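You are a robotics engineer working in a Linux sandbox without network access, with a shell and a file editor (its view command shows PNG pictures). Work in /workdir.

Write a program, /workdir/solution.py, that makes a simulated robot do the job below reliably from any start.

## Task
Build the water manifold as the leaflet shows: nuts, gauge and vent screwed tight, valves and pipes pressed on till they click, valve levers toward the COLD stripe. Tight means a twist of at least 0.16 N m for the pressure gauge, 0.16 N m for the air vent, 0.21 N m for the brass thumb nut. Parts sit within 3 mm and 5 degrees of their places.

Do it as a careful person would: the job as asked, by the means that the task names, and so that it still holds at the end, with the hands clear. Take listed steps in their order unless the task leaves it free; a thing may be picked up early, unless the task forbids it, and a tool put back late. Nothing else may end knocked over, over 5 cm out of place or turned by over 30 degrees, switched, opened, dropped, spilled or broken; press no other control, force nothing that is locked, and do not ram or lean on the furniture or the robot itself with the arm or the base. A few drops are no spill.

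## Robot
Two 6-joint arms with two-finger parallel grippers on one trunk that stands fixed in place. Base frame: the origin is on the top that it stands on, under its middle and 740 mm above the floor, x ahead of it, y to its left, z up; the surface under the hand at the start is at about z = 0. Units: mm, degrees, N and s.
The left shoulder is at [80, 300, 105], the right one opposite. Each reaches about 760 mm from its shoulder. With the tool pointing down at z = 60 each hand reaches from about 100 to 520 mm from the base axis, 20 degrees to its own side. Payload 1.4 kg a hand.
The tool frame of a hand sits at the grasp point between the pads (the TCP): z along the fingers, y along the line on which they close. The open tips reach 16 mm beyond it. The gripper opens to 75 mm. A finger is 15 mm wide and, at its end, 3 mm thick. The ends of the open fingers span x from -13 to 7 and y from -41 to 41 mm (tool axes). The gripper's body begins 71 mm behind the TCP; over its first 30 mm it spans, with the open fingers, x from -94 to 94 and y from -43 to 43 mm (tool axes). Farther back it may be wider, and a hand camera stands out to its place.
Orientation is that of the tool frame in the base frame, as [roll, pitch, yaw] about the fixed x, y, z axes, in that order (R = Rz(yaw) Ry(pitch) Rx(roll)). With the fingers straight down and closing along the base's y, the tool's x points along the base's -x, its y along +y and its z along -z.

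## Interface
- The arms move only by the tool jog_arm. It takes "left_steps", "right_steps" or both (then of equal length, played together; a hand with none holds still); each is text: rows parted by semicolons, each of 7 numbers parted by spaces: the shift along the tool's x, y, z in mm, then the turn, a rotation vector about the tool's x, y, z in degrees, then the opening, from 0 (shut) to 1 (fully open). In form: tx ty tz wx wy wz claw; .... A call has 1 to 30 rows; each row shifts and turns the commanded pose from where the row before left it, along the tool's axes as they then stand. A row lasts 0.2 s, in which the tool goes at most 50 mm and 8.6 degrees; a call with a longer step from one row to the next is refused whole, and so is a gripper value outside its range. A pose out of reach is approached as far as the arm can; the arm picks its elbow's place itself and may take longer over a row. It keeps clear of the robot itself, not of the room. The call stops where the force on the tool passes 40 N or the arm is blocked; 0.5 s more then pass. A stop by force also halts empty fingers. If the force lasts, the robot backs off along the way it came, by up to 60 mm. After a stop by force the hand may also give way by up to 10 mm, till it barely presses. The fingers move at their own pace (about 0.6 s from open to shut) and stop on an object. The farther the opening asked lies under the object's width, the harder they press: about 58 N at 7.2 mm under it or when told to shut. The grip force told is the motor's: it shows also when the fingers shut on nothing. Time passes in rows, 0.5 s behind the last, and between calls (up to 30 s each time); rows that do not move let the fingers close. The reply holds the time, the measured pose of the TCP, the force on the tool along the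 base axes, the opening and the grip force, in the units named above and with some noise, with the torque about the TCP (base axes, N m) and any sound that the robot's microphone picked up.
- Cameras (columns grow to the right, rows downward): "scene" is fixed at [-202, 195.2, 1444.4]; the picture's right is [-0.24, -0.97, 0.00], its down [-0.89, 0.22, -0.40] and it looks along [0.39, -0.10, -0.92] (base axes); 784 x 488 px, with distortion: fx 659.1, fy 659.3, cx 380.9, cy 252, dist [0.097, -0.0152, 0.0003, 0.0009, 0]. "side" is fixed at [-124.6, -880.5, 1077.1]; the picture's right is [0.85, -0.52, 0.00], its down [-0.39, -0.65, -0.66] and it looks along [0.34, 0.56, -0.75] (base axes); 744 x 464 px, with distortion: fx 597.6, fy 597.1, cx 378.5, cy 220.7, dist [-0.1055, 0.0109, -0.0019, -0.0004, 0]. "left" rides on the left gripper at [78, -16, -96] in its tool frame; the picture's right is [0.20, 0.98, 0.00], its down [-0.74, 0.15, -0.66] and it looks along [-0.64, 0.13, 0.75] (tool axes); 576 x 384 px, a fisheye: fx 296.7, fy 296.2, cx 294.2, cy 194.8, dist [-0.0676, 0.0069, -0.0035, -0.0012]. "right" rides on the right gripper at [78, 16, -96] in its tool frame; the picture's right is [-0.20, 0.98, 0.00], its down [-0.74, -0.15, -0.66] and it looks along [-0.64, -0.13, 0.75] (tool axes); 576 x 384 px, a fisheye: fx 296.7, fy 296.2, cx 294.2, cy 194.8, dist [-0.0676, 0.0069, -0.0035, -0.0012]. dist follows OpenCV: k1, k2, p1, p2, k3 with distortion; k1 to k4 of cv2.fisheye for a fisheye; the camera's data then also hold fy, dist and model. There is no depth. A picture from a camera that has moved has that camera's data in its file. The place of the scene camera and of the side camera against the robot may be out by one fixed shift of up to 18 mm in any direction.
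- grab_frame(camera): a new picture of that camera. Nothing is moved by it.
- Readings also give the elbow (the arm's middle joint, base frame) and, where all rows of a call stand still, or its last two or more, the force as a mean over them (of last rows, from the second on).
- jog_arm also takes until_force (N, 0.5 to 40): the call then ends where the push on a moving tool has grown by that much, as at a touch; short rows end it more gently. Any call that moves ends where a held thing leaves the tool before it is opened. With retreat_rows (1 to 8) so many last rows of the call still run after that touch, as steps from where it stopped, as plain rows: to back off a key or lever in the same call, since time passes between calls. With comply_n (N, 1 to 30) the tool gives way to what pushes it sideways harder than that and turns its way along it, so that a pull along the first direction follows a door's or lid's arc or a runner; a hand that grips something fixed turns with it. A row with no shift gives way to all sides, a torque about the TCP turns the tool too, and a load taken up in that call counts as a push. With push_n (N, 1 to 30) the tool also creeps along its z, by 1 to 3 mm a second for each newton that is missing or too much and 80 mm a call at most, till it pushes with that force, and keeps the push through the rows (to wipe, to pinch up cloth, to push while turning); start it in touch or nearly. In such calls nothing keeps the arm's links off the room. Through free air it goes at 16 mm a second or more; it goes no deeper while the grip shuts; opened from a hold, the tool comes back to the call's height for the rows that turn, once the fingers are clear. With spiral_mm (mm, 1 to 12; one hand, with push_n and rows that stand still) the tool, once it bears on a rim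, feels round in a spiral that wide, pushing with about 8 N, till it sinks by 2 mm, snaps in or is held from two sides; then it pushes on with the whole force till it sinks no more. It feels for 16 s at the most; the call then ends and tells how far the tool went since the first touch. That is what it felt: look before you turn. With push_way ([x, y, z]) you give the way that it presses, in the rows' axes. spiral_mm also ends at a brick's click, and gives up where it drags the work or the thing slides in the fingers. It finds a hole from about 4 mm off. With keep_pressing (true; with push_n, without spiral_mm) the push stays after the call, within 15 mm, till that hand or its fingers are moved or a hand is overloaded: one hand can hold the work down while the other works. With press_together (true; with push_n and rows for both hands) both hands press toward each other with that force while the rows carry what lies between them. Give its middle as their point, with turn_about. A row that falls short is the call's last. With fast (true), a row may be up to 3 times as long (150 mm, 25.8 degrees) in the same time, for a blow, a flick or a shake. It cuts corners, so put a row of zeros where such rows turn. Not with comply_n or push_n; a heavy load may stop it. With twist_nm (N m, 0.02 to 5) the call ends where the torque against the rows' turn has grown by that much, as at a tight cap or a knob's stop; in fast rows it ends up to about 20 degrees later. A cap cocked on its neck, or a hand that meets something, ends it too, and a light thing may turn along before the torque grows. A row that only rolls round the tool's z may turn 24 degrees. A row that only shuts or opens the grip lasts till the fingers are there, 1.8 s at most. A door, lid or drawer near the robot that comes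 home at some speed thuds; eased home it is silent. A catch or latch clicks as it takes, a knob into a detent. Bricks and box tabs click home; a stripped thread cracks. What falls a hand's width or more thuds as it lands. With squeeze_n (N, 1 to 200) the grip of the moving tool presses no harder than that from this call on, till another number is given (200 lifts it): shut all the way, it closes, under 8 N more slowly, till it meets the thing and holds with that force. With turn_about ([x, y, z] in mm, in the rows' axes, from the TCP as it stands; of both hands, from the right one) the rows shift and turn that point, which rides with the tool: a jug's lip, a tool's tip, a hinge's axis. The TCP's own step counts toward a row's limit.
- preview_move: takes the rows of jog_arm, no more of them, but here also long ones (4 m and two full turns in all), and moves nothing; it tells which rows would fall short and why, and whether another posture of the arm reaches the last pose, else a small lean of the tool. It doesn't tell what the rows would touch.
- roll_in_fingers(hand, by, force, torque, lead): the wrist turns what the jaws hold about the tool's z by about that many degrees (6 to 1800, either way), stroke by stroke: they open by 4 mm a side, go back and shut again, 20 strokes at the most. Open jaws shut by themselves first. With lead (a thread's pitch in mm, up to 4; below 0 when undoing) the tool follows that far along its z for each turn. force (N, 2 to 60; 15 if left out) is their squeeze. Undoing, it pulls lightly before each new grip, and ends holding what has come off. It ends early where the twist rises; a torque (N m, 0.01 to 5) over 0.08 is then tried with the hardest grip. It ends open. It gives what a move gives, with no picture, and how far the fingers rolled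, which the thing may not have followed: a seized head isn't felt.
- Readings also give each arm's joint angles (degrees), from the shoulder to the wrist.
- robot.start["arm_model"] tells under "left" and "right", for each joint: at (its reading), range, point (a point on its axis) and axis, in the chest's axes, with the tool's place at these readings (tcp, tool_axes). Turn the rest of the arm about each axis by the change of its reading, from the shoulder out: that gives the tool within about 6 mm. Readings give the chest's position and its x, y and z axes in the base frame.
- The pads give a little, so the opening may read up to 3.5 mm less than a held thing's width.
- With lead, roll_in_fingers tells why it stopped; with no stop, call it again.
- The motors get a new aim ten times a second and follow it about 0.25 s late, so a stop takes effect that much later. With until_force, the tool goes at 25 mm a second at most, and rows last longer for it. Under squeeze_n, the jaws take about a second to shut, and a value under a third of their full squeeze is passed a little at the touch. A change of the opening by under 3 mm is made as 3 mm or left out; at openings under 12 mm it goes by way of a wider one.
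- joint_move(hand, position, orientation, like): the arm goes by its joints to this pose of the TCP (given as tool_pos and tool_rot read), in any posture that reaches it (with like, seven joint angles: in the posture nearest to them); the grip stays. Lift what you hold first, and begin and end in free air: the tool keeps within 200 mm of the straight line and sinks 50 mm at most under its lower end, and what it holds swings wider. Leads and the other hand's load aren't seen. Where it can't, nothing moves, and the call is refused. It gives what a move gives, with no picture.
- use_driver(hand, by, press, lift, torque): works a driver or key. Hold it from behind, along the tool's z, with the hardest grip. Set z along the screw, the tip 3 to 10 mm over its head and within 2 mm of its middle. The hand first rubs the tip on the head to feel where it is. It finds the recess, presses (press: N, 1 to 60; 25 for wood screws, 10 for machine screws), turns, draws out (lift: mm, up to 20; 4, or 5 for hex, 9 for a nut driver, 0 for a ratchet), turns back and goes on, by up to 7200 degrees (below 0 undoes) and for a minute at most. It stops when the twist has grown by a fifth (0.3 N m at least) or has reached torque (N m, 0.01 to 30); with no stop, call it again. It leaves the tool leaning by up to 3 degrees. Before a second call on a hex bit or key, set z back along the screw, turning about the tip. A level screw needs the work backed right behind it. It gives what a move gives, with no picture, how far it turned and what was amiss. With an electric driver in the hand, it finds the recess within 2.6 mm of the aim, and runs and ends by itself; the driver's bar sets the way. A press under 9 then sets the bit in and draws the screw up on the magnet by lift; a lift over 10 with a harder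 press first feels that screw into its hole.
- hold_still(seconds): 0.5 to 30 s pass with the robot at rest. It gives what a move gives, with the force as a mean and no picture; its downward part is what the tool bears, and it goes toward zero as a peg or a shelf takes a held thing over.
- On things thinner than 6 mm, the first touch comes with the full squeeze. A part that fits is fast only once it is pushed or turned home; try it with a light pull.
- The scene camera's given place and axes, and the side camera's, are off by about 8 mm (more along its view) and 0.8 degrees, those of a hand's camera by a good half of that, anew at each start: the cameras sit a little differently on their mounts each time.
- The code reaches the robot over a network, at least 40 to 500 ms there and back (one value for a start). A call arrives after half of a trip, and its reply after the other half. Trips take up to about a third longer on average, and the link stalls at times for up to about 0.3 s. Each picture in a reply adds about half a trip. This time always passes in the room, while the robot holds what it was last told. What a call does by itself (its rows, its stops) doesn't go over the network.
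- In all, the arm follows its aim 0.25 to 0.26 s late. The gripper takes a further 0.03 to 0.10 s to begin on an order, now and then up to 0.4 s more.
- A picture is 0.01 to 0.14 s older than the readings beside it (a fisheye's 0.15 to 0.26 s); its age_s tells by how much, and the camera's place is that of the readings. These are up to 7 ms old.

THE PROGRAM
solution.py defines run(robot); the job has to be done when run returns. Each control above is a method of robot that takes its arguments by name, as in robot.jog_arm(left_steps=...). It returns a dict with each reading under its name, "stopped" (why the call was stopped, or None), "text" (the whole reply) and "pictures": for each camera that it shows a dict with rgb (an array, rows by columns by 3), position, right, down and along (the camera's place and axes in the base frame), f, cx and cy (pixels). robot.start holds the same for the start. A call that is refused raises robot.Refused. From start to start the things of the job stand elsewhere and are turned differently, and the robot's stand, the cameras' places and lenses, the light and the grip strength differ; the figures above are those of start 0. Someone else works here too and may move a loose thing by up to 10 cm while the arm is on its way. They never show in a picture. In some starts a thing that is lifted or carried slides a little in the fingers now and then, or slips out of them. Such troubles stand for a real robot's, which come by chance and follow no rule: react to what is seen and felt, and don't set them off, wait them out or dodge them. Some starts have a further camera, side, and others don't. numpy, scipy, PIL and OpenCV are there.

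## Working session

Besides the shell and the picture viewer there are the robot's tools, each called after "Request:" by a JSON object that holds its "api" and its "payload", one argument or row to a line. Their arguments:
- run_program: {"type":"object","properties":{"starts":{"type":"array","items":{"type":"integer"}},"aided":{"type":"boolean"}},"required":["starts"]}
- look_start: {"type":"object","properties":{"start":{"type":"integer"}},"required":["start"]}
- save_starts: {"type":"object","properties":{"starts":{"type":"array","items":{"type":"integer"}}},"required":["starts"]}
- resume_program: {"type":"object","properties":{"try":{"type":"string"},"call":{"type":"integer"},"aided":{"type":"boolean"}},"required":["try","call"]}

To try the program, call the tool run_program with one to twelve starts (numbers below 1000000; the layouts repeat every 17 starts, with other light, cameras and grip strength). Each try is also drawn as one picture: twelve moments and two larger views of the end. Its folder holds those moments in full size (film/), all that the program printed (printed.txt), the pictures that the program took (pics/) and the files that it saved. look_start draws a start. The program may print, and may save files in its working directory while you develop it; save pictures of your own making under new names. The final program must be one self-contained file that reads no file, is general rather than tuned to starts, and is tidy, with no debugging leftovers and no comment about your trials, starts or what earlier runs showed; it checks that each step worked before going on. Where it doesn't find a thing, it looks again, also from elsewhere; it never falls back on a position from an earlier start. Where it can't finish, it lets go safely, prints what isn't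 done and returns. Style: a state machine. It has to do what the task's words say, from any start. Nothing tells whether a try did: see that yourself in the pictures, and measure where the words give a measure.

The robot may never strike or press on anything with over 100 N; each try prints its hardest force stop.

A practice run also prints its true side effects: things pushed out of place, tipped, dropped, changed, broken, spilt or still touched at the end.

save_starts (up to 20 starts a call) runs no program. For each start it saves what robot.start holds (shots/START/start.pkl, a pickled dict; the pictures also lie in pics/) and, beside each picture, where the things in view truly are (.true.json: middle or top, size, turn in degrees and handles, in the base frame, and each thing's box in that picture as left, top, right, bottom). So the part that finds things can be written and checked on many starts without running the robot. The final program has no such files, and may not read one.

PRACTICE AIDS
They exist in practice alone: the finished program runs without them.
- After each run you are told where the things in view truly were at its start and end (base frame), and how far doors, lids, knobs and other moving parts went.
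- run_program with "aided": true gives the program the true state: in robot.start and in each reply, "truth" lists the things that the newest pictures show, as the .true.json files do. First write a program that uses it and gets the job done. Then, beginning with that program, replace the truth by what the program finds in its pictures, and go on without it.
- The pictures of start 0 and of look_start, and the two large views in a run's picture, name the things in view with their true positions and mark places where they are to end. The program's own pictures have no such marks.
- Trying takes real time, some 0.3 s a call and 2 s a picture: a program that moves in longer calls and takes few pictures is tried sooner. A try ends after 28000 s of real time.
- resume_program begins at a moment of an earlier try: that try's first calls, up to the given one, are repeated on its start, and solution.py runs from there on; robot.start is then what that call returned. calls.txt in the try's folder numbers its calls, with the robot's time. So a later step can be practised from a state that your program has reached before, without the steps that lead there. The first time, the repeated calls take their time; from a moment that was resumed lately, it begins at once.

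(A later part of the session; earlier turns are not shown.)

```bash
cd /workdir; cat src/09_planning.py src/10_skills.py
```

```text
# -------------------------------------------------------------------- choosing grips and stops

NEVER = 1e6
WIDE_GAP, NARROW_GAP = 20, 10
GRIP_SLACK, STOP_COST = 2.0, 16.0
SKEWS = np.array([0 * UP, *(yaw * UP + roll for yaw in (-24, -12, 0, 12, 24) for roll in (0 * UP, *ring(13, 0, 6)))])
FINGERTIP = np.array([0.5, 0.0, 16.0])


def tilt_of(tools):
    return angle_between(tools[..., :3, 2], -UP)


def top_of(kind, poses):
    return apply(poses, kind.hull)[..., 2].max(-1)


def opening_for(width, room):
    return min(round(width + room), FULL_OPENING)


def lifted(tools, by):
    """Tool poses moved up the way that keeps a part between the fingers."""
    closing = tools[..., :3, 1]
    way = unit(UP - closing * closing[..., 2:]) * np.asarray(by)[..., None]
    return shift(*np.moveaxis(way, -1, 0)) @ tools


def leaned(arm, tools):
    """Tool poses leaned outward a little, where the arm would not reach them otherwise."""
    poses = tools.reshape(-1, 4, 4).copy()
    across = np.cross(UP, unit((poses[:, :3, 3] - shoulder(arm.side)) * [1, 1, 0]))
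    short = np.arange(len(poses))
    for _ in range(4):
        short = short[arm.reach(poses[short]) < 3]
        if len(short):
            poses[short, :3, :3] = (Rotation.from_rotvec(-3.5 * across[short], degrees=True).as_matrix()
                                    @ poses[short, :3, :3])
    return poses.reshape(tools.shape)


def hovering(arm, tools, tops):
    """Poses above tool poses in which the fingertips are clear of parts of these heights."""
    return leaned(arm, lifted(tools, np.clip(tops + 8 - apply(tools, [FINGERTIP])[..., 0, 2], 18, 45)))


def pose_costs(terrain, tools, widths, tops, straight):
    """How awkward it is to open and shut the fingers round parts at many tool poses.

    From there the tool has to rise by the length straight without leaning, and on over the part's top.
    """
    shape, tools, arm = tools.shape[:-2], tools.reshape(-1, 4, 4), terrain.arm
    costs = np.full(len(tools), NEVER)
    index = np.flatnonzero((tools[:, 2, 2] < -0.4) & (np.abs(tools[:, 2, 1]) < 0.86))
    index = index[arm.reach(tools[index]) > 2.5]
    tools, widths, tops = tools[index], *(np.broadcast_to(each, shape).ravel()[index] for each in (widths, tops))
    q = arm.solve(tools)
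    room = np.minimum(arm.room(q), arm.reach(lifted(tools, straight)))
    reached = (room > 2.5) & (arm.reach(hovering(arm, tools, tops)) > 2.5)
    for width in np.unique(widths):
        k = np.flatnonzero(reached & (widths == width))
        k = k[terrain.admits(q[k], opening_for(width, NARROW_GAP), TIGHT)]
        costs[index[k]] = (8 * ~terrain.admits(q[k], opening_for(width, WIDE_GAP), TIGHT)
                           + 4 * ~terrain.admits(q[k], opening_for(width, WIDE_GAP), NEAR)
                           + 8 * np.exp(-room[k] / 6) + 5 * np.exp((14 - q[k, 2]) / 20)
                           + tilt_of(tools[k]) / 12 + np.interp(np.abs(tools[k, 2, 1]), (0, 0.3, 0.4), (0, 3.6, 40)))
    return costs.reshape(shape)


def widest_opening(terrain, tool, width, rooms=(WIDE_GAP, 15, NARROW_GAP, 7)):
    """As wide an opening round a part as its surroundings allow."""
    q = terrain.arm.solve(tool[None])
    return opening_for(width, next((room for room in rooms if terrain.admits(q, opening_for(width, room), TIGHT)[0]),
                                   rooms[-1]))


def longest_arc(terrain, seat, hold, width, top, straight):
    """The longest clockwise sweep of a hold round the axis of a seat: its first angle and its span."""
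    angles = np.arange(0, -720, -5.0)
    tools = seat @ turn("z", angles) @ hold
    free = pose_costs(terrain, tools, width, top, straight) < NEVER
    free[1:] &= np.abs(np.diff(terrain.arm.solve(tools)[:, 5])) < 30
    spans = [5.0 * (np.argmin(np.r_[free[first:], False]) - 1) for first in range(72)]
    return angles[np.argmax(spans)], max(spans)


def stop_places(bench, part):
    """How much bare table there is round each place, and some roomy places near the plate and a part."""
    free = (bench.heights([part])[::CHART_STEP, ::CHART_STEP] < 1) & bench.chart.bare()
    room = cv2.distanceTransform(np.pad(free, 1).astype(np.uint8), cv2.DIST_L2, 5)[1:-1, 1:-1] * CHART_STEP * CELL
    merit = np.minimum(room, 100) - 0.12 * norm(CHART - bench.plate[:3, 3]) - 0.04 * norm(CHART - part.centre)
    reach = shoulder_range(CHART)
    merit[(room < 40) | (reach < 170) | (reach > 480) | (CHART[..., 0] < 90)] = -np.inf
    places = []
    while len(places) < 26 and merit.max() > -np.inf:
        places.append(CHART[np.unravel_index(merit.argmax(), merit.shape)])
        merit[norm(CHART - places[-1]) < 60] = -np.inf
    return room, places


class Route:
    """The cheapest chain of grips, and of stops on the table between them, from a part to its seat.

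    A bold route pays no heed to small parts that lie in the fingers' way, and may brush other things.
    """

    def __init__(self, bench, hands, part, step, bold=False):
        self.bench, self.hands, self.part, self.kind, self.step = bench, hands, part, part.kind, step
        self.bold = bold
        self.terrains = {hand: self.terrain(hand) for hand in hands}
        self.seat = bench.plate @ step.seat
        self.finish = {hand: self.seat_costs(hand, self.kind.grips, self.kind.widths).min(0)
                       + self.kind.grip_costs / 2 for hand in hands}
        self.onward, self.stops = dict(self.finish), None

    def terrain(self, hand):
        ignored = [part for part in self.bench.loose if part is self.part or self.bold and part.kind in SMALL_KINDS]
        return Terrain((self.bench.heights(ignored) - 4 * self.bold).clip(0), hand.arm, 0.0)

    def costs(self, hand, poses, holds, widths, straight=8.0):
        """For each pose of the part, each of its symmetries and each hold: how awkward that hold is there."""
        found = [np.zeros((0, len(self.kind.symmetries), len(holds)))]
        batch = max(1, 12000 // (len(self.kind.symmetries) * len(holds)))
        for some in (poses[first:first + batch] for first in range(0, len(poses), batch)):
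            tools = some[:, None, None] @ self.kind.symmetries[:, None] @ holds
            found.append(pose_costs(self.terrains[hand], tools, widths, top_of(self.kind, some)[:, None, None],
                                    straight))
            for failed, tool in self.bench.mishaps:
                if failed is hand:
                    found[-1] += 14 * (np.abs((tools - tool)[..., :3, :]) < (0.25, 0.25, 0.25, 15)).all((-1, -2))
        return np.concatenate(found)

    def grip_costs(self, hand, poses, straight=8.0):
        return self.costs(hand, poses, self.kind.grips, self.kind.widths, straight) + self.kind.grip_costs / 2

    def seat_costs(self, hand, holds, widths):
        costs = self.costs(hand, self.seat[None], holds, widths, self.step.joint.entry + 6)[0]
        tilts = tilt_of(self.seat @ self.kind.symmetries[:, None] @ holds)
        if self.step.joint.way == "screw":
            return np.max([np.roll(costs, k, 0) for k in range(3)], 0) + 0.9 * tilts
        if self.step.joint.way == "press":
            return costs + (0.25 if self.kind.round else 2.0) * np.maximum(tilts - 15, 0)
        return costs

    def add_stops(self):
        """Works out what it costs to go on from each stop, and from each grip by way of up to three stops."""
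        room, places = stop_places(self.bench, self.part)
        stops = [np.zeros((0, 2, 4, 4))]
        for stop in self.kind.stops:
            yaws = np.arange(0, 1 if self.kind.round and abs(stop[0][2, 2]) > 0.99 else 360, 30)
            stops += [(shift(*place) @ turn("z", yaws))[:, None] @ np.array(stop) for place in places]
        rest, level = self.kind.resting(self.part.pose)
        if level:
            stops += [[[turned_about(self.part.centre, yaw * UP) @ rest] * 2 for yaw in range(0, 360, 30)]]
        stops = np.concatenate(stops)
        under = tuple(index // CHART_STEP for index in cells(apply(stops[:, 0], self.kind.hull)[..., :2]))
        room = room[under].min(1)
        self.stops, cramped = stops[room > 12], 14.0 * (room[room > 12] < 22)
        toppled = np.abs(self.stops[:, 0] - self.stops[:, 1]).max((1, 2)) > 0.01
        puts = {hand: self.grip_costs(hand, self.stops[:, 0]).min(1) for hand in self.hands}
        takes = {hand: puts[hand].copy() for hand in self.hands}
        for hand in self.hands:
            takes[hand][toppled] = self.grip_costs(hand, self.stops[toppled, 1]).min(1) + 10
        for _ in range(3):
            self.stop_values = STOP_COST + cramped + np.min(
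                [(takes[hand] + self.onward[hand]).min(1) for hand in self.hands], 0)
            self.onward = {hand: np.minimum(self.finish[hand],
                                            (puts[hand] + self.stop_values[:, None]).min(0, initial=NEVER))
                           for hand in self.hands}

    def pick(self, busy):
        """The hand, the skew, the symmetry and the grip to take the part with, or None."""
        for skews in (SKEWS[:1], SKEWS[:len(SKEWS) if self.kind in SMALL_KINDS else 1]):
            poses = np.array([self.part.askew(skew) for skew in skews])
            here = np.array([self.grip_costs(hand, poses, draw_of(self.part)) + 2 * (hand is not busy)
                             + norm(skews * [2, 2, 1])[:, None, None] for hand in self.hands])
            if here.min() < NEVER and self.stops is None and self.totals(here).min() > 2 * STOP_COST:
                self.add_stops()
            totals = self.totals(here)
            if totals.min() < NEVER:
                k, skew, symmetry, grip = np.unravel_index(totals.argmin(), totals.shape)
                return self.hands[k], skews[skew], self.kind.symmetries[symmetry], grip
        return None

    def totals(self, here):
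        return here + np.array([self.onward[hand] for hand in self.hands])[:, None, None]

    def put(self, hand, grasp, width, seat_allowed=True):
        """Where to take the held part: a stop, or None for its seat, and the symmetry to do that in."""
        hold, symmetries = (inv(grasp) @ shift(z=-GRIP_SLACK))[None], self.kind.symmetries
        direct = self.seat_costs(hand, hold, width)[:, 0] + (0 if seat_allowed else NEVER)
        if direct.min() > 1.6 * STOP_COST and self.stops is None:
            self.add_stops()
        if self.stops is not None and len(self.stops):
            costs = (self.costs(hand, self.stops[:, 0], hold, width)[..., 0]
                     + np.minimum(self.stop_values, NEVER / 2)[:, None])
            if costs.min() < min(direct.min(), NEVER):
                stop, symmetry = np.unravel_index(costs.argmin(), costs.shape)
                return self.stops[stop], symmetries[symmetry]
        if direct.min() >= NEVER:
            raise Setback(f"there is no place to put the {self.kind.name}")
        return None, symmetries[direct.argmin()]


def draw_of(part):
    """How far a part has to be drawn straight up before it is free."""
    return 38.0 if part.hole else 8.0


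# ------------------------------------------------------------------- moving, looking, gripping

SLIDES = np.array([twist([x, 0, z, 0, angle, 0])
                   for x, z, angle in grid(range(-9, 10, 3), range(-6, 16, 3), range(-24, 25, 6))])


@dataclass
class Hold:
    """A part between the fingers of a hand, with its pose in the tool's frame and how well it shows.

    Until it has been seen there, it may also sit in one of the poses maybe.
    """
    hand: Hand
    part: Part
    grasp: np.ndarray
    width: float
    score: float = 1.0
    span: float = 0.0
    maybe: tuple = ()

    @property
    def pose(self):
        return self.hand.tool @ self.grasp

    @property
    def empty(self):
        return self.hand.width < 0.5 * self.width

    def tool_for(self, pose):
        return pose @ inv(self.grasp)


class Crew:
    """Both hands at the bench. Only one is busy at a time, while the other waits high up."""

    def __init__(self, robot):
        self.robot, self.bench = robot, Bench()
        self.hands = [Hand(robot, name) for name in SIDE]
        self.busy, self.hold, self.floor = self.hands[0], None, 130.0
        self.chance, self.plate_confirmed = np.random.default_rng(0), False

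    def other(self, hand):
        return self.hands[hand is self.hands[0]]

    def terrain(self, hand, without=()):
        return Terrain(self.bench.heights(without), hand.arm, self.floor)

    def load(self, hand):
        return apply(self.hold.grasp, self.hold.part.kind.hull) if self.hold and self.hold.hand is hand else None

    def go(self, hand, q, opening=None):
        """Takes an arm to a posture by a free way, where its fingers are to have the given opening."""
        if q is not PARKED:
            self.park(self.other(hand))
            self.busy = hand
        terrain, load = self.terrain(hand), self.load(hand)
        if opening is not None and (terrain.admits(hand.q[None], opening, NEAR)[0] or opening < hand.opening):
            hand.opening = opening
        width = round(hand.width) if load is not None else hand.opening
        path = find_path(terrain, hand.q, q, width, load)
        if path is None:
            raise Setback(f"the {hand.name} arm has no free way")
        hand.follow(path, lambda postures: terrain.admits(postures, width, ROOMY, load))
        if opening is not None and hand.opening != opening:
            hand.set_opening(opening)

    def park(self, hand):
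        if np.abs(hand.q - PARKED).max() > 8:
            self.go(hand, PARKED)

    def go_above(self, hand, tool, opening=None):
        """Goes to just short of a pose that is to be reached with a run-up. Empty fingers open fully if they can."""
        q = hand.joints_for(tool, -1.0) - DOWNWARD * FRICTION_LEAD * RUN_UP[0]
        q = np.clip(q, LIMITS[:, 0] + 1.5, LIMITS[:, 1] - 1.5)
        if opening is not None and self.terrain(hand).admits(q[None], FULL_OPENING, NEAR)[0]:
            opening = FULL_OPENING
        self.go(hand, q, opening)

    def go_and_face(self, hands, target, distances, steepness, bearing=None):
        """Points the camera of the first of these hands that can at a target, and returns that hand."""
        heights = self.bench.heights()
        for distance, hand in itertools.product(distances, hands):
            q, steep = viewpoints(hand.arm, target, distance)
            load, terrain = self.load(hand), Terrain(heights, hand.arm, self.floor)
            ok = terrain.admits(q, FULL_OPENING, WIDE, load) & (hand.arm.room(q) > 4) & (steep < 62)
            if ok.any():
                q, eyes = q[ok], (hand.arm.frames(q[ok])[-1] @ hand.mount)[:, :3, 3]
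                sight = target + unit(eyes - target)[:, None] * np.arange(40, 160, 10)[:, None]
                cost = (8 * np.abs(steep[ok] - steepness) + 0.1 * travel_cost(q, hand.q)
                        + 400 * (heights[cells(sight[..., :2])] > sight[..., 2]).any(1)
                        + 120 * ~terrain.admits(q, FULL_OPENING, ROOMY, load))
                if bearing is not None:
                    cost += 4 * np.abs(wrap(heading(target - eyes) - heading(target - shoulder(hand.side)) - bearing))
                for posture in q[np.argsort(cost)][:12:4]:
                    if find_path(terrain, hand.q, posture, FULL_OPENING, load) is not None:
                        self.go(hand, posture, FULL_OPENING if load is None else None)
                        return hand
        return None

    def go_exploring(self):
        """Takes a camera to where it sees most of what is of interest. Returns its hand, if there is any such."""
        chart, heights, best = self.bench.chart, self.bench.heights(), (1.2, None, None)
        interest = cv2.blur(chart.interest * (heights[::CHART_STEP, ::CHART_STEP] < 170), (4, 4))[::4, ::4]
        points, weights = CHART[::4, ::4][interest > 0.04], interest[interest > 0.04] ** 1.5
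        for hand in self.hands if len(points) else ():
            q = np.vstack([self.chance.uniform([-110, -40, 30, 0, 30, -115], [110, 50, 140, 86, 150, 115], (2500, 6)),
                           viewpoints(hand.arm, points[weights.argmax()], 300)[0][::3]])
            q = q[Terrain(heights, hand.arm, self.floor).admits(q, FULL_OPENING, ROOMY)][-900:]
            if len(q):
                gains = hand.coverage(q, points) @ weights
                gains /= 1 + travel_cost(q, hand.q) / 3000 + 0.5 * (hand is not self.busy)
                best = max(best, (gains.max(), hand, q[gains.argmax()]), key=lambda option: option[0])
        _, hand, q = best
        if hand is not None:
            chart.interest *= 1 - 0.5 * np.vstack([hand.coverage(q[None], row) for row in CHART])
            self.go(hand, q, FULL_OPENING)
        return hand

    def overview(self, picture):
        """The view of the fixed camera, in which the robot is left out."""
        view = View(picture, given_pose(picture), wood_tone([picture["rgb"]]))
        view.cover = [(STAND, np.eye(4))] + [body for hand in self.hands for body in arm_bodies(hand.side, hand.q)]
        return view

    def view_of(self, hand, picture, q, slack):
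        view = hand.view_of(picture, q, slack)
        view.cover += [(STAND, np.eye(4)), *arm_bodies(-hand.side, PARKED)]
        return view

    def look(self, hand):
        """A new view from a hand's camera, in which a part that the hand holds has been found anew."""
        view = self.view_of(hand, hand.picture(), hand.q, hand.slack)
        if self.load(hand) is not None:
            self.feel(view)
            view.cover.append((self.hold.part.kind.solids, self.hold.pose))
        return view

    def feel(self, view):
        """Measures how the held part sits between the fingers, where it may have slid."""
        hold, kind, tool = self.hold, self.hold.part.kind, self.hold.hand.tool
        if hold.empty:
            raise Setback(f"the {kind.name} has slipped out")
        others = self.bench.bodies()

        def fitted(pose):
            lever = np.eye(6)
            lever[:3, 3:] = np.radians(np.cross(np.eye(3), apply(inv(pose), tool[:3, 3])).T)
            prior = lever.T @ belief(pose, (2.0, 0.6, 2.0), (1.5, 2.0, 1.5 if kind.radius > 50 else 3.0), tool) @ lever
            return fit(view, kind.solids, pose, prior, others, (12, 7, 4, 2, 2))

        found = max((fitted(tool @ grasp) for grasp in (hold.grasp, *hold.maybe)), key=lambda each: each.score)
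        if found.score < min(hold.score - 0.08, 0.55):
            poses = tool @ SLIDES @ hold.grasp
            votes = Evidence(view).weigh(kind, poses)[0][:, 0]
            slid = max((fitted(pose) for pose in poses[np.argsort(-votes)[:9:3]]), key=lambda each: each.score)
            found = slid if slid.score > found.score + 0.08 else found
        hold.grasp, hold.score, hold.maybe = inv(tool) @ found.pose, found.score, ()

    def take(self, hand, part, skew, grip, terrain):
        """From just above a part, goes down, shuts the fingers on it and lifts it."""
        kind, width = part.kind, part.kind.widths[grip]
        planned = part.askew(skew) @ kind.grips[grip]
        tool, above = shift(z=-part.sunk) @ planned, hovering(hand.arm, planned, top_of(kind, part.pose))
        hand.opening = widest_opening(terrain, planned, width)
        hand.settle(above, 2.0, 2)
        blocked = hand.glide(tool) or hand.tool[2, 3] - tool[2, 3] > 5
        off = untwist(inv(hand.tool) @ tool) * [1, 0, 1, 0, 1, 0]
        if not blocked:
            hand.set_opening(0)
        if blocked or not -5 < hand.width - width < 4 + 3 * skew.any():
            part.quality = 0.0
            self.withdraw(hand, widest_opening(terrain, planned, max(width, hand.width * (not blocked))), above)
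            raise Setback(f"the fingers did not get hold of the {kind.name}")
        self.bench.loose.remove(part)
        self.hold = Hold(hand, part, twist(off) @ inv(kind.grips[grip]), hand.width)
        self.hold.maybe = (twist(off) @ inv(planned) @ part.pose,) if skew.any() else ()
        hand.carry(kind.weight, apply(self.hold.grasp, kind.middle))
        clear = lifted(tool, draw_of(part)) if part.hole else above
        part.hole, part.handled = None, True
        if hand.glide(clear, 12, rest=True):
            raise Setback(f"the {kind.name} does not come up")

    def withdraw(self, hand, opening, above):
        """Opens the fingers gently and lifts them clear."""
        hand.relax()
        hand.set_opening(opening)
        hand.carry(0.0, np.zeros(3))
        hand.glide(above, 10, rest=True)

    def release(self, without=()):
        """Lets go of the held part where it is."""
        hand, kind, width, pose = self.hold.hand, self.hold.part.kind, self.hold.width, self.hold.pose
        self.hold = None
        opening = widest_opening(self.terrain(hand, without), lifted(hand.tool, GRIP_SLACK), width)
        self.withdraw(hand, opening, hovering(hand.arm, hand.tool, top_of(kind, pose)))

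    def let_go(self):
        """Lowers a part that is still held onto whatever is under it, and opens the fingers."""
        if self.hold is not None:
            hand, points = self.hold.hand, apply(self.hold.pose, self.hold.part.kind.hull)
            fall = (points[:, 2] - self.bench.heights()[cells(points[:, :2])]).min()
            with contextlib.suppress(Setback):
                hand.glide(shift(z=-max(fall, 0)) @ hand.tool, 10)
            self.release()

    def set_down(self, pose, rest):
        """Takes the held part to a pose on the table, after a look that the place is free, and lets go."""
        hold, hand, part = self.hold, self.hold.hand, self.hold.part
        self.go_above(hand, leaned(hand.arm, lifted(hold.tool_for(pose), 12)))
        self.bench.absorb(self.look(hand), 260)
        if grown(self.bench.heights(), 8)[cells(apply(pose, part.kind.hull)[:, :2])].max() > 1:
            raise Setback(f"the place for the {part.kind.name} is not free")
        hand.settle(lifted(hold.tool_for(pose), 7), 3.0, 1)
        hand.glide(lifted(hold.tool_for(pose), -1.5), 4)
        stays = np.allclose(pose, rest)
        part.move(shift(*(hold.pose - pose)[:2, 3]) @ rest, SURE if stays else 0.0)
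        self.bench.loose.append(part)
        self.release([part])
```

```bash
cd /workdir; cat src/11_joints.py
```

```text
# ------------------------------------------------------------------------- making the joints

OFFSETS = grid(*[np.arange(-6, 6.1, 0.5)] * 2)
PRESSES, THUMB_PRESSES = (22.0, 29.0, 36.0), (26.0, 34.0, 50.0)
LONGEST_STROKE, TRIAL_STROKE, TIGHTENING = 205.0, 56.0, 1.4


class Groping:
    """Where a hole may lie about the place at which it was seen, given where a part has not gone in."""

    def __init__(self, play, sight):
        along = OFFSETS @ unit(sight[:2])
        spread = (along / 1.5) ** 2 + (norm(OFFSETS) ** 2 - along ** 2) / 1.1 ** 2
        self.play, self.chances = play, (1 + spread / 4) ** -3.0

    def best(self):
        return OFFSETS[(sigmoid((self.play - norm(OFFSETS[:, None] - OFFSETS)) / 0.45) @ self.chances).argmax()]

    def missed(self, offset):
        self.chances *= 1 - 0.85 * sigmoid((self.play - norm(OFFSETS - offset)) / 0.35)


class Fitter(Crew):
    """A crew that can bring parts onto their seats and make them fast."""

    def sight_seat(self, view, step):
        """A step's seat as a close view has it, which is what counts for the hand that took the view."""
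        bench = self.bench
        found = fit(view, bench.assembly([step]), bench.plate, belief(bench.plate, (3, 3, 1.5), (0.3, 0.3, 0.8)),
                    [part.body for part in bench.loose], (12, 7, 4, 2, 2))
        if found.score < 0.36:
            if not self.plate_confirmed:
                raise Astray("the plate is not where it was")
            return bench.plate @ step.seat
        bench.plate = levelled(bench.plate @ twist(0.4 * untwist(inv(bench.plate) @ found.pose)))
        if step.carrier is None:
            return found.pose @ step.seat
        kind, carrier = step.carrier.kind, found.pose @ step.carrier.seat
        prior = belief(carrier, (0.5, 0.5, 0.15), (0.1, 0.1, 2.0 if kind.radius < 50 else 0.15))
        rest = [(bench.assembly([step, step.carrier]), found.pose)]
        refined = fit(view, kind.solids, carrier, prior, rest, (5, 3, 2))
        return (refined.pose if refined.score > 0.4 else carrier) @ inv(step.carrier.seat) @ step.seat

    def see_placed(self, step):
        """What the busy hand's camera makes of a placed part."""
        view = self.look(self.busy)
        pose = self.sight_seat(view, step) @ shift(z=step.rise)
        prior = belief(pose, (1.5, 1.5, 3.0), (1.0, 1.0, 4.0))
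        found = fit(view, step.kind.solids, pose, prior, self.bench.bodies([step]), (8, 5, 3, 2))
        return Sighting(Evidence(view), step.kind, found), untwist(inv(pose) @ found.pose)

    def foot(self, seat):
        """Where the held part's foot is, from its seat along the world's axes."""
        return (self.hold.pose - seat)[:3, 3]

    def peck(self, joint, seat, groping):
        """Tries once to lower the held part onto its seat. Returns the seat as felt, or None."""
        hand, offset = self.hold.hand, groping.best()
        tool = shift(*offset) @ self.hold.tool_for(seat)
        if norm(hand.settle(shift(z=joint.entry + 3) @ tool, 1.2, 2)[:2]) > 5:
            raise Setback(f"the {hand.name} hand does not come to rest over the seat")
        hand.glide(shift(z=joint.probe) @ tool, 3.5)
        foot = self.foot(seat)
        groping.missed(foot[:2])
        if foot[2] < joint.caught and norm(foot[:2] - offset) < joint.play + 4:
            return shift(*foot[:2]) @ seat
        self.back_off(joint, tool)
        return None

    def back_off(self, joint, tool):
        self.hold.hand.glide(leaned(self.hold.hand.arm, shift(z=joint.entry + 8) @ tool), 6)

    def lay(self, step, seat):
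        """Lowers a part that is in its guides all the way. Tells whether it stays on its seat."""
        self.hold.hand.glide(shift(z=-2) @ self.hold.tool_for(seat @ shift(step.joint.bias)), 5)
        step.fast = self.foot(seat)[2] < 8
        return step.fast

    def bear_down(self, hand, point, forces, slipped):
        """Presses harder and harder at a point of the tool until something clicks, and tells whether it did."""
        clicks, last = hand.clicks, 4.0
        for force in forces:
            stopped = hand.exert(-UP * np.linspace(last, force, 5)[1:, None], point)
            last = force
            if stopped or hand.clicks > clicks or slipped():
                break
        if not stopped:
            hand.exert(-UP * np.linspace(last, 0, 3)[1:, None], point)
        return hand.clicks > clicks

    def press(self, step, seat):
        """Presses the held part home, or leaves that to the fingertips if the hand leans too much for it.

        A valve that slides all the way and does not click is upside down.
        """
        hold, hand, clicks = self.hold, self.hold.hand, self.hold.hand.clicks
        hand.glide(shift(z=1) @ hold.tool_for(seat), 4)
        step.fast, slack = hand.clicks > clicks, self.foot(seat)[2] < 3.5 and not step.kind.round
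        if step.fast or tilt_of(hand.tool) > 26:
            return True
        point = apply(hold.grasp, step.kind.middle * UP)
        step.fast = self.bear_down(hand, point, PRESSES, lambda: self.foot(seat)[2] < -11)
        if slack and not step.fast:
            self.back_off(step.joint, hold.tool_for(seat))
            hold.grasp = hold.grasp @ step.kind.over
            hold.part.turn_by(step.kind.over)
            raise Setback(f"the {step.kind.name} is upside down")
        return True

    def face_thread(self, step):
        """Turns the held part's frame to where the longest first stroke begins."""
        hold, seat = self.hold, self.bench.plate @ step.seat @ shift(z=step.rise)
        start, span = longest_arc(self.terrain(hold.hand), seat, inv(hold.grasp), hold.width,
                                  top_of(step.kind, seat), step.joint.entry + 6 - step.rise)
        hold.grasp, hold.span = hold.grasp @ turn("z", -start), np.clip(span, 10, LONGEST_STROKE)

    def screw_on(self, step, seat):
        """Gives the held part its first turn, and tells by a light pull whether the thread has taken it."""
        hold, hand = self.hold, self.hold.hand
        turns = np.linspace(0, hold.span, int(hold.span / 8) + 2)
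        hand.sweep(hold.tool_for(shift(z=step.rise) @ seat @ turn("z", -turns)), 3.0)
        before = hand.tool
        if hold.span > 140:
            hand.glide(leaned(hand.arm, shift(z=6.5) @ before), 3)
            if hand.tool[2, 3] - before[2, 3] > 3.8:
                hand.glide(leaned(hand.arm, shift(z=step.joint.entry + 8 - step.rise) @ before), 6)
                raise Setback(f"the thread has not taken the {step.kind.name}")
        step.turned = hold.span
        return True

    def face_step(self, hand, step, above, opening):
        """Goes above a placed part with empty fingers, and returns its seat as seen from there."""
        self.go_above(hand, above, opening)
        seat = self.sight_seat(self.look(hand), step)
        hand.opening = opening
        return seat

    def come_over(self, step, holds, width, height, opening=None, extra_costs=0.0):
        """Brings empty fingers to a height over the best of some holds on a placed part. Returns hand and pose."""
        tools = self.bench.plate @ step.seat @ holds
        terrains = [self.terrain(hand, [step]) for hand in self.hands]
        costs = np.array([pose_costs(terrain, lifted(tools, GRIP_SLACK), width, 0.0, height) + extra_costs
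                          + 3 * (hand is not self.busy) for hand, terrain in zip(self.hands, terrains)])
        if costs.min() >= NEVER:
            raise Setback(f"no finger gets to the {step.kind.name}")
        k, best = np.unravel_index(costs.argmin(), costs.shape)
        if opening is None:
            opening = widest_opening(terrains[k], tools[best], width)
        tool = self.face_step(self.hands[k], step, shift(z=height) @ tools[best], opening) @ holds[best]
        self.hands[k].settle(shift(z=height) @ tool, 1.5, 2)
        return self.hands[k], tool

    def thumb(self, step):
        """Presses a placed part home from above with the fingertips, which stay apart over a valve's bore."""
        yaw, tilt = grid(range(0, 360, 15), (0, 8, 16, 24, 32)).T
        holds = shift(z=step.kind.top) @ turn("z", yaw) @ turn("y", 180 - tilt) @ shift(*-FINGERTIP)
        height, opening = step.joint.entry + 4, 0 if step.kind.round else 14
        hand, tool = self.come_over(step, holds, opening, height, opening, tilt / 6)
        clicks = hand.clicks
        hand.glide(tool, 4)
        step.fast = hand.clicks > clicks or self.bear_down(hand, FINGERTIP, THUMB_PRESSES, lambda: False)
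        hand.set_opening(0)
        hand.glide(shift(z=height) @ tool, 8, rest=True)
        hand.set_opening(opening_for(30, WIDE_GAP))

    def align(self, step, yaw):
        """Turns a valve on its stub until its lever points straight at the cold stripe."""
        kind, height = step.kind, 34.0
        holds = kind.grips[(kind.widths == kind.widths[0]) & (tilt_of(kind.grips) < 21)]
        hand, tool = self.come_over(step, turn("z", yaw) @ holds, kind.widths[0], height)
        opening = hand.opening
        try:
            if not hand.glide(tool):
                hand.set_opening(0)
                start, centre = hand.tool, apply(hand.tool, (-1.0, 0.0, 4.0))
                hand.sweep(np.array([turned_about(centre, -angle * UP) @ start for angle in np.linspace(0, yaw, 6)]))
        finally:
            self.withdraw(hand, opening, shift(z=height) @ tool)

    def best_strokes(self, step):
        """The hand and the hold that turn a placed part the farthest at a stroke, and that arc."""
        kind, options = step.kind, []
        seat = self.bench.plate @ step.seat @ shift(z=GRIP_SLACK)
        for hand in self.hands:
            terrain = self.terrain(hand, [step])
            for hold, width in zip(kind.grips, kind.widths):
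                if tilt_of(hold) < 21:
                    start, span = longest_arc(terrain, seat, hold, width, top_of(kind, seat) + step.rise, step.rise)
                    span = min(span, LONGEST_STROKE)
                    merit = span - 3 * tilt_of(hold) + 10 * (hand is self.busy)
                    options += [(merit, hand, turn("z", start) @ hold, width, span)] * bool(span >= 30)
        if not options:
            raise Setback(f"no hand can turn the {kind.name}")
        return max(options, key=lambda option: option[0])[1:]

    def screw_down(self, step):
        """Runs a placed part down its thread, stroke by stroke, until it has withstood the twist thrice running."""
        hand, hold, width, span = self.best_strokes(step)
        terrain, joint = self.terrain(hand, [step]), step.joint
        running, trying = np.linspace(0, span, int(span / 8) + 2), np.linspace(0, min(span, TRIAL_STROKE), 28)

        def tools(seat, turns):
            return shift(z=step.rise) @ seat @ turn("z", -turns) @ hold

        def above(tool):
            return hovering(hand.arm, tool, top_of(step.kind, seat) + step.rise)

        seat, firm = self.bench.plate @ step.seat, 0
        opening = min(widest_opening(terrain, lifted(tool, GRIP_SLACK), width) for tool in tools(seat, running))
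        seat = seen = self.face_step(hand, step, above(tools(seat, 0.0)), opening)
        hand.settle(above(tools(seat, 0.0)), 1.8, 2)
        try:
            hand.glide(tools(seat, 0.0))
            for _ in range(int(360 * max(joint.turns + 1 - step.turned / 360, 0) / span) + 9):
                angles = trying if firm or step.turned > 360 * (joint.turns + 1) else running
                hand.opening = 0
                stopped = hand.sweep(tools(seat, angles), 2.0,
                                     twist_nm=joint.torque * (TIGHTENING if angles is trying else 1.0))
                if abs(hand.width - width) > 5:
                    raise Setback(f"the {step.kind.name} is not between the fingers")
                half = angles[-1] / 2
                reached = max(wrap(heading(tools(seat, half)[:3, 1]) - heading(hand.tool[:3, 1])) + half, 0)
                step.turned += reached
                drift = (hand.tool @ inv(hold) - seat)[:2, 3]
                firm = firm + 1 if stopped and ("twist" in stopped or "torque" in stopped) else int(norm(drift) > 4)
                step.fast = firm >= (3 if step.turned > 0.6 * 360 * joint.turns else 6)
                if step.fast:
                    break
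                if not stopped and not firm:
                    seat = shift(*np.clip((seat - seen)[:2, 3] + 0.35 * drift, -4, 4)) @ seen
                hand.opening = opening
                hand.sweep(tools(seat, np.r_[np.linspace(max(reached, 8), 6, int(reached / 15) + 2), 2, 0]), fast=True)
        finally:
            self.withdraw(hand, opening, above(hand.tool))
```

```bash
cd /workdir; cat src/12_machine.py
```

```text
# ------------------------------------------------------------------------- the state machine

MOST_SETBACKS, MOST_ROBOT_SECONDS, MOST_REAL_SECONDS = 16, 4300.0, 25000.0
KNOWN_FLOOR, MOST_SKEW, MOST_MISSES = 48.0, 2.4, 3


class State(enum.Enum):
    RISE = "take the hands up"
    CHART = "chart the table with the fixed camera"
    SURVEY = "find the plate"
    CALIBRATE = "look at the plate from all round, to learn where the arms and cameras truly are"
    CHOOSE = "choose the next step of the leaflet and a part for it"
    SEARCH = "look where missing parts may lie"
    INSPECT = "look closely at the chosen part"
    PICK = "take the chosen part"
    CARRY = "take the held part toward its seat, or to a stop on the table for another grip"
    ENTER = "bring the held part onto its seat"
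    CHECK = "see that the part is on its seat"
    FASTEN = "screw or press a placed part home"
    ALIGN = "turn a valve's lever to where it belongs"
    RELOCATE = "find the plate again"
    RECOVER = "take stock after a setback"
    FINISH = "put down what is held, take the hands away and tell what is not done"
    END = "nothing more to do"


class Job:
    """Each state is run by the method of its name, which returns the next state."""

    def __init__(self, robot):
        self.robot, self.crew, self.began = robot, Fitter(robot), time.monotonic()
        self.bench = self.crew.bench
        self.troubles = (Setback, robot.Refused, ValueError, IndexError, cv2.error)
        self.step = self.part = self.route = self.groping = self.attempt = self.calibration = None
        self.overviews, self.shots, self.inspected = [], [], set()
        self.shown_plate, self.charted, self.skew = None, False, 0.0
        self.setbacks = self.searches = self.picks = self.misses = 0

    def run(self):
        state = State.RISE
        while state is not State.END:
            try:
                state = getattr(self, state.name.lower())()
            except self.troubles as trouble:
                print(f"Setback in state {state.name}: {trouble}")
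                self.setbacks += 1
                state = State.RELOCATE if isinstance(trouble, Astray) else State.RECOVER
            if state is not State.END and self.exhausted():
                state = State.FINISH

    def exhausted(self):
        return (self.setbacks > MOST_SETBACKS or time.monotonic() - self.began > MOST_REAL_SECONDS
                or self.crew.busy.reply["time_s"] > MOST_ROBOT_SECONDS)

    def nearest_hands(self, place):
        return sorted(self.crew.hands,
                      key=lambda hand: norm(place - shoulder(hand.side)) - 60 * (hand is self.crew.busy))

    def rise(self):
        crew = self.crew
        self.overviews = [crew.overview(self.robot.start["pictures"]["scene"])]
        for hand in crew.hands:
            hand.follow([hand.q, raised(hand.q, 35), PARKED], lambda postures: True)
        return State.CHART

    def chart(self):
        crew, self.charted = self.crew, True
        self.overviews.append(crew.overview(self.robot.grab_frame(camera="scene")["pictures"]["scene"]))
        for view in self.overviews:
            self.bench.chart.note(view, [], 5.0)
        self.bench.plate = self.shown_plate = spot_plate(self.overviews)
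        return State.CHOOSE

    def survey(self):
        hand = self.crew.go_exploring()
        if hand is None:
            return self.search_anew()
        view = self.crew.look(hand)
        self.bench.chart.note(view, [])
        self.bench.plate = spot_plate([view])
        return State.CHOOSE

    def calibrate(self):
        crew, bench, centre = self.crew, self.bench, self.bench.plate[:3, 3]
        hand, *later = [hand for hand in self.nearest_hands(centre) if not hand.calibrated]
        shots, good = [], 0
        for bearing in np.arange(-90, 151, 60) + 25 * self.setbacks:
            if crew.go_and_face([hand], centre, (260, 340, 450), 25, bearing):
                shots.append((hand, hand.picture(), hand.q, hand.slack))
        hand.find_mount([shot[1] for shot in shots])
        if later:
            bench.plate = spot_plate(crew.view_of(*shot) for shot in shots[::2])
            if bench.plate is None:
                raise Setback("the plate is not where it seemed to be")
            self.calibration = Calibration(crew.hands, bench.plate)
        for shot in shots:
            view = crew.view_of(*shot)
            found = fit_plate(view, PLATE.solids, self.calibration.plate)
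            good += found.score > 0.66 and self.calibration.update(hand, *shot[2:], view, found)
        if good < 2 and self.setbacks < 2:
            raise Setback(f"the {hand.name} camera does not make out the plate")
        bench.plate, hand.calibrated = self.calibration.plate, True
        self.shots += shots
        if not later:
            self.chart_anew()
        return State.CHOOSE

    def chart_anew(self):
        """Goes through all pictures so far again, now that it is known from where they were taken."""
        bench = self.bench
        bench.chart = Chart()
        for view in self.overviews:
            if self.shown_plate is not None and gap(self.shown_plate, bench.plate)[0] < 60:
                view.pose = shift(*(bench.plate - self.shown_plate)[:3, 3]) @ view.pose
            bench.chart.note(view, bench.built(), 5.0)
        for shot in self.shots:
            bench.absorb(self.crew.view_of(*shot), 520)
        self.overviews, self.shots, self.setbacks = [], [], 0

    def choose(self):
        bench, todo = self.bench, [step for step in self.bench.steps if not step.done]
        if not self.charted:
            return State.CHART
        if bench.plate is None:
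            return State.SURVEY
        if not all(hand.calibrated for hand in self.crew.hands):
            return State.CALIBRATE
        if not todo:
            return State.FINISH
        step = min(todo, key=lambda step: (step.panel, not step.placed, step.failures // 3,
                                           step.kind is VENT, -norm((bench.plate @ step.seat)[:2, 3])))
        self.step, self.picks = step, self.picks * (step is self.step)
        if step.placed:
            return State.CHECK if step.fast else State.FASTEN
        self.part = min(bench.parts(step.kind), default=None, key=lambda part: (
            part.failures // 2, not bench.on_plate(part), shoulder_range(part.centre) - 200 * part.quality))
        if self.crew.floor > KNOWN_FLOOR and any(bench.lacking(other.kind, SURE) > 0 for other in todo):
            return State.SEARCH
        self.crew.floor = KNOWN_FLOOR
        return State.SEARCH if bench.lacking(step.kind) > 0 else self.fetch()

    def fetch(self):
        part = self.part
        return State.PICK if part.quality >= SURE and part.kind.radius < 100 and not part.failures else State.INSPECT

    def search(self):
        bench, hand = self.bench, self.crew.go_exploring()
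        if hand is not None:
            bench.absorb(self.crew.look(hand), 560)
            return State.CHOOSE
        self.crew.floor = KNOWN_FLOOR
        if self.part is not None and (self.part.quality > 0 or not self.part.failures):
            return self.fetch()
        self.part = next((part for part in bench.loose if part not in self.inspected and part.failures < 2
                          and (part.quality < SURE or bench.lacking(part.kind) < 0)), None)
        return self.search_anew() if self.part is None else State.INSPECT

    def search_anew(self):
        self.searches += 1
        self.bench.chart.interest = 1.0 * in_workspace(CHART)
        return State.CHOOSE if self.searches < 4 else State.FINISH

    def inspect(self):
        crew, bench, part = self.crew, self.bench, self.part
        size = 60 * (part.kind.radius > 100 or part.hole is not None)
        hand = crew.go_and_face(self.nearest_hands(part.centre), part.centre, size + np.array([200, 250, 320, 400]),
                                15 + 12 * (part.failures % 2), 110 * part.failures if part.failures else None)
        if hand is not None and part in bench.absorb(crew.look(hand), 470):
            self.inspected.add(part)
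            return State.PICK if part.kind is self.step.kind else State.CHOOSE
        if part not in bench.loose:
            return State.CHOOSE
        if part.failures % 3 == 2 and not part.hole:
            bench.lose(part)
        raise Setback(f"the {part.kind.name} is not made out")

    def pick(self):
        crew, bench, part, kind = self.crew, self.bench, self.part, self.part.kind
        self.picks += 1
        if self.picks % 7 == 0:
            raise Setback(f"the {kind.name} gets no nearer to its seat")
        bench.find_top(part)
        self.route = Route(bench, crew.hands, part, self.step, bold=part.failures > 2)
        choice = self.route.pick(crew.busy)
        if choice is None:
            if part in self.inspected:
                raise Setback(f"there is no way to grip the {kind.name}")
            return State.INSPECT
        hand, skew, symmetry, grip = choice
        aligned, planned = part.pose @ symmetry, part.askew(skew) @ symmetry @ kind.grips[grip]
        self.attempt = hand, planned
        crew.go_above(hand, hovering(hand.arm, planned, top_of(kind, part.pose)),
                      widest_opening(self.route.terrains[hand], planned, kind.widths[grip]))
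        seen = part in bench.absorb(crew.look(hand), 240)
        if part not in bench.loose:
            return State.CHOOSE
        if not seen and part not in self.inspected:
            return State.INSPECT
        part.turn_toward(aligned, kind.symmetries)
        tool = part.askew(skew) @ kind.grips[grip]
        terrain = self.route.terrain(hand)
        cramped = pose_costs(terrain, lifted(tool, np.arange(3.0)), kind.widths[grip] - np.array([0, 2, 3]), 0.0,
                             draw_of(part) - 3).min() >= NEVER
        if cramped or max(gap(tool, planned)) > 16:
            self.inspected.add(part)
            return State.PICK
        self.inspected.discard(part)
        crew.take(hand, part, skew, grip, terrain)
        self.groping, self.attempt, self.misses = None, None, MOST_MISSES * skew.any()
        return State.CARRY

    def carry(self):
        crew, hold, step = self.crew, self.crew.hold, self.step
        crew.look(hold.hand)
        unclear = hold.score < 0.3 and self.picks < 3
        stop, symmetry = self.route.put(hold.hand, hold.grasp, hold.width, self.misses < MOST_MISSES and not unclear)
        hold.grasp = hold.grasp @ inv(symmetry)
        if stop is None:
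            return State.ENTER
        self.attempt = hold.hand, hold.tool_for(stop[0])
        crew.set_down(*stop)
        self.attempt = None
        return State.PICK if hold.part.quality >= SURE and not unclear else State.INSPECT

    def enter(self):
        crew, hold, step, joint = self.crew, self.crew.hold, self.step, self.step.joint
        self.misses += 1
        if joint.way == "screw":
            crew.face_thread(step)
        before, tool = hold.grasp, hold.tool_for(self.bench.plate @ step.seat)
        self.attempt = hold.hand, tool
        crew.go_above(hold.hand, leaned(hold.hand.arm, shift(z=joint.entry + 6) @ tool))
        view = crew.look(hold.hand)
        seat, (slid, swung) = crew.sight_seat(view, step), gap(before, hold.grasp)
        if slid > 4 or swung > 6:
            self.groping = self.attempt = None
            return State.CARRY
        if self.groping is None or slid > 1.5:
            self.groping = Groping(joint.play, seat[:3, 3] - view.eye)
        for _ in range(4):
            felt = crew.peck(joint, seat, self.groping)
            if felt is not None:
                if {"lay": crew.lay, "press": crew.press, "screw": crew.screw_on}[joint.way](step, felt):
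                    step.placed, self.attempt = True, None
                    crew.release([step])
                    return State.CHECK
                crew.back_off(joint, hold.tool_for(felt))
        self.attempt = None
        raise Setback(f"the {step.kind.name} does not go onto its seat")

    def check(self):
        bench, step = self.bench, self.step
        sighting, off = self.crew.see_placed(step)
        if sighting.refuted and sighting.fit.score < 0.45:
            step.placed, step.fast, step.turned, step.fastenings, self.part = False, False, 0.0, 0, None
            bench.drop(step.kind, sighting.centre)
            raise Setback(f"the {step.kind.name} is not on its seat")
        if not step.fast:
            return State.FASTEN
        if step.kind in VALVES.values() and abs(off[5]) > MOST_SKEW and step.fastenings < 3:
            self.skew = off[5]
            return State.ALIGN
        return self.tick_off()

    def fasten(self):
        step = self.step
        step.fastenings += 1
        if step.fastenings > 3:
            return self.tick_off()
        (self.crew.screw_down if step.joint.way == "screw" else self.crew.thumb)(step)
        return State.CHECK

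    def align(self):
        self.step.fastenings += 1
        self.crew.align(self.step, self.skew)
        return State.CHECK

    def tick_off(self):
        bench, step = self.bench, self.step
        step.done, self.crew.plate_confirmed, self.part, bench.mishaps = True, False, None, []
        self.setbacks = self.searches = self.picks = 0
        for hand in self.crew.hands:
            hand.arm.wariness = 0.0
        if all(other.placed for other in bench.steps if other.kind is step.kind):
            for surplus in bench.parts(step.kind):
                bench.lose(surplus)
        return State.CHOOSE

    def relocate(self):
        crew, bench, centre = self.crew, self.bench, self.bench.plate[:3, 3]
        hands = [crew.hold.hand] if crew.hold else self.nearest_hands(centre)
        hand = crew.go_and_face(hands, centre, (360, 430, 500), 25, 70 * (self.setbacks - 1))
        if hand is None:
            raise Setback("no camera gets a view of the plate")
        view = crew.look(hand)
        found = max((fit_plate(view, bench.assembly(), T) for T in (bench.plate, spot_plate([view])) if T is not None),
                    key=lambda each: each.score)
        if found.score < 0.42:
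            raise Astray("the plate is not made out")
        bench.plate, crew.plate_confirmed = levelled(found.pose), True
        return State.RECOVER

    def recover(self):
        crew, bench, hold = self.crew, self.bench, self.crew.hold
        for failed in (self.step, self.part):
            if failed is not None:
                failed.failures += 1
        bench.mishaps += [self.attempt] * (self.attempt is not None)
        self.attempt = None
        if hold is not None:
            hold.hand.play([hold.hand.aim], rest=True)
            if not hold.empty:
                self.route = Route(bench, crew.hands, hold.part, self.step)
                return State.CARRY
            bench.drop(hold.part.kind, hold.pose[:3, 3])
            crew.hold = None
            hold.hand.carry(0.0, np.zeros(3))
        if crew.busy.opening == 0:
            crew.busy.relax()
            crew.busy.set_opening(opening_for(crew.busy.width, 15))
        return State.CHOOSE

    def finish(self):
        crew = self.crew
        for action in (self.put_away, crew.let_go, *(functools.partial(crew.park, hand) for hand in crew.hands)):
            try:
                action()
            except self.troubles as trouble:
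                print(f"Setback while clearing up: {trouble}")
        undone = [step for step in self.bench.steps if not step.fast]
        for step in undone:
            print(f"Not done: the {step.kind.name} of panel {step.panel} is not {'fast' if step.placed else 'fitted'}.")
        if not undone:
            print("The manifold is built.")
        return State.END

    def put_away(self):
        hold = self.crew.hold
        if hold is not None and not hold.empty:
            stop, symmetry = self.route.put(hold.hand, hold.grasp, hold.width, seat_allowed=False)
            hold.grasp = hold.grasp @ inv(symmetry)
            self.crew.set_down(*stop)


def run(robot):
    Job(robot).run()
```

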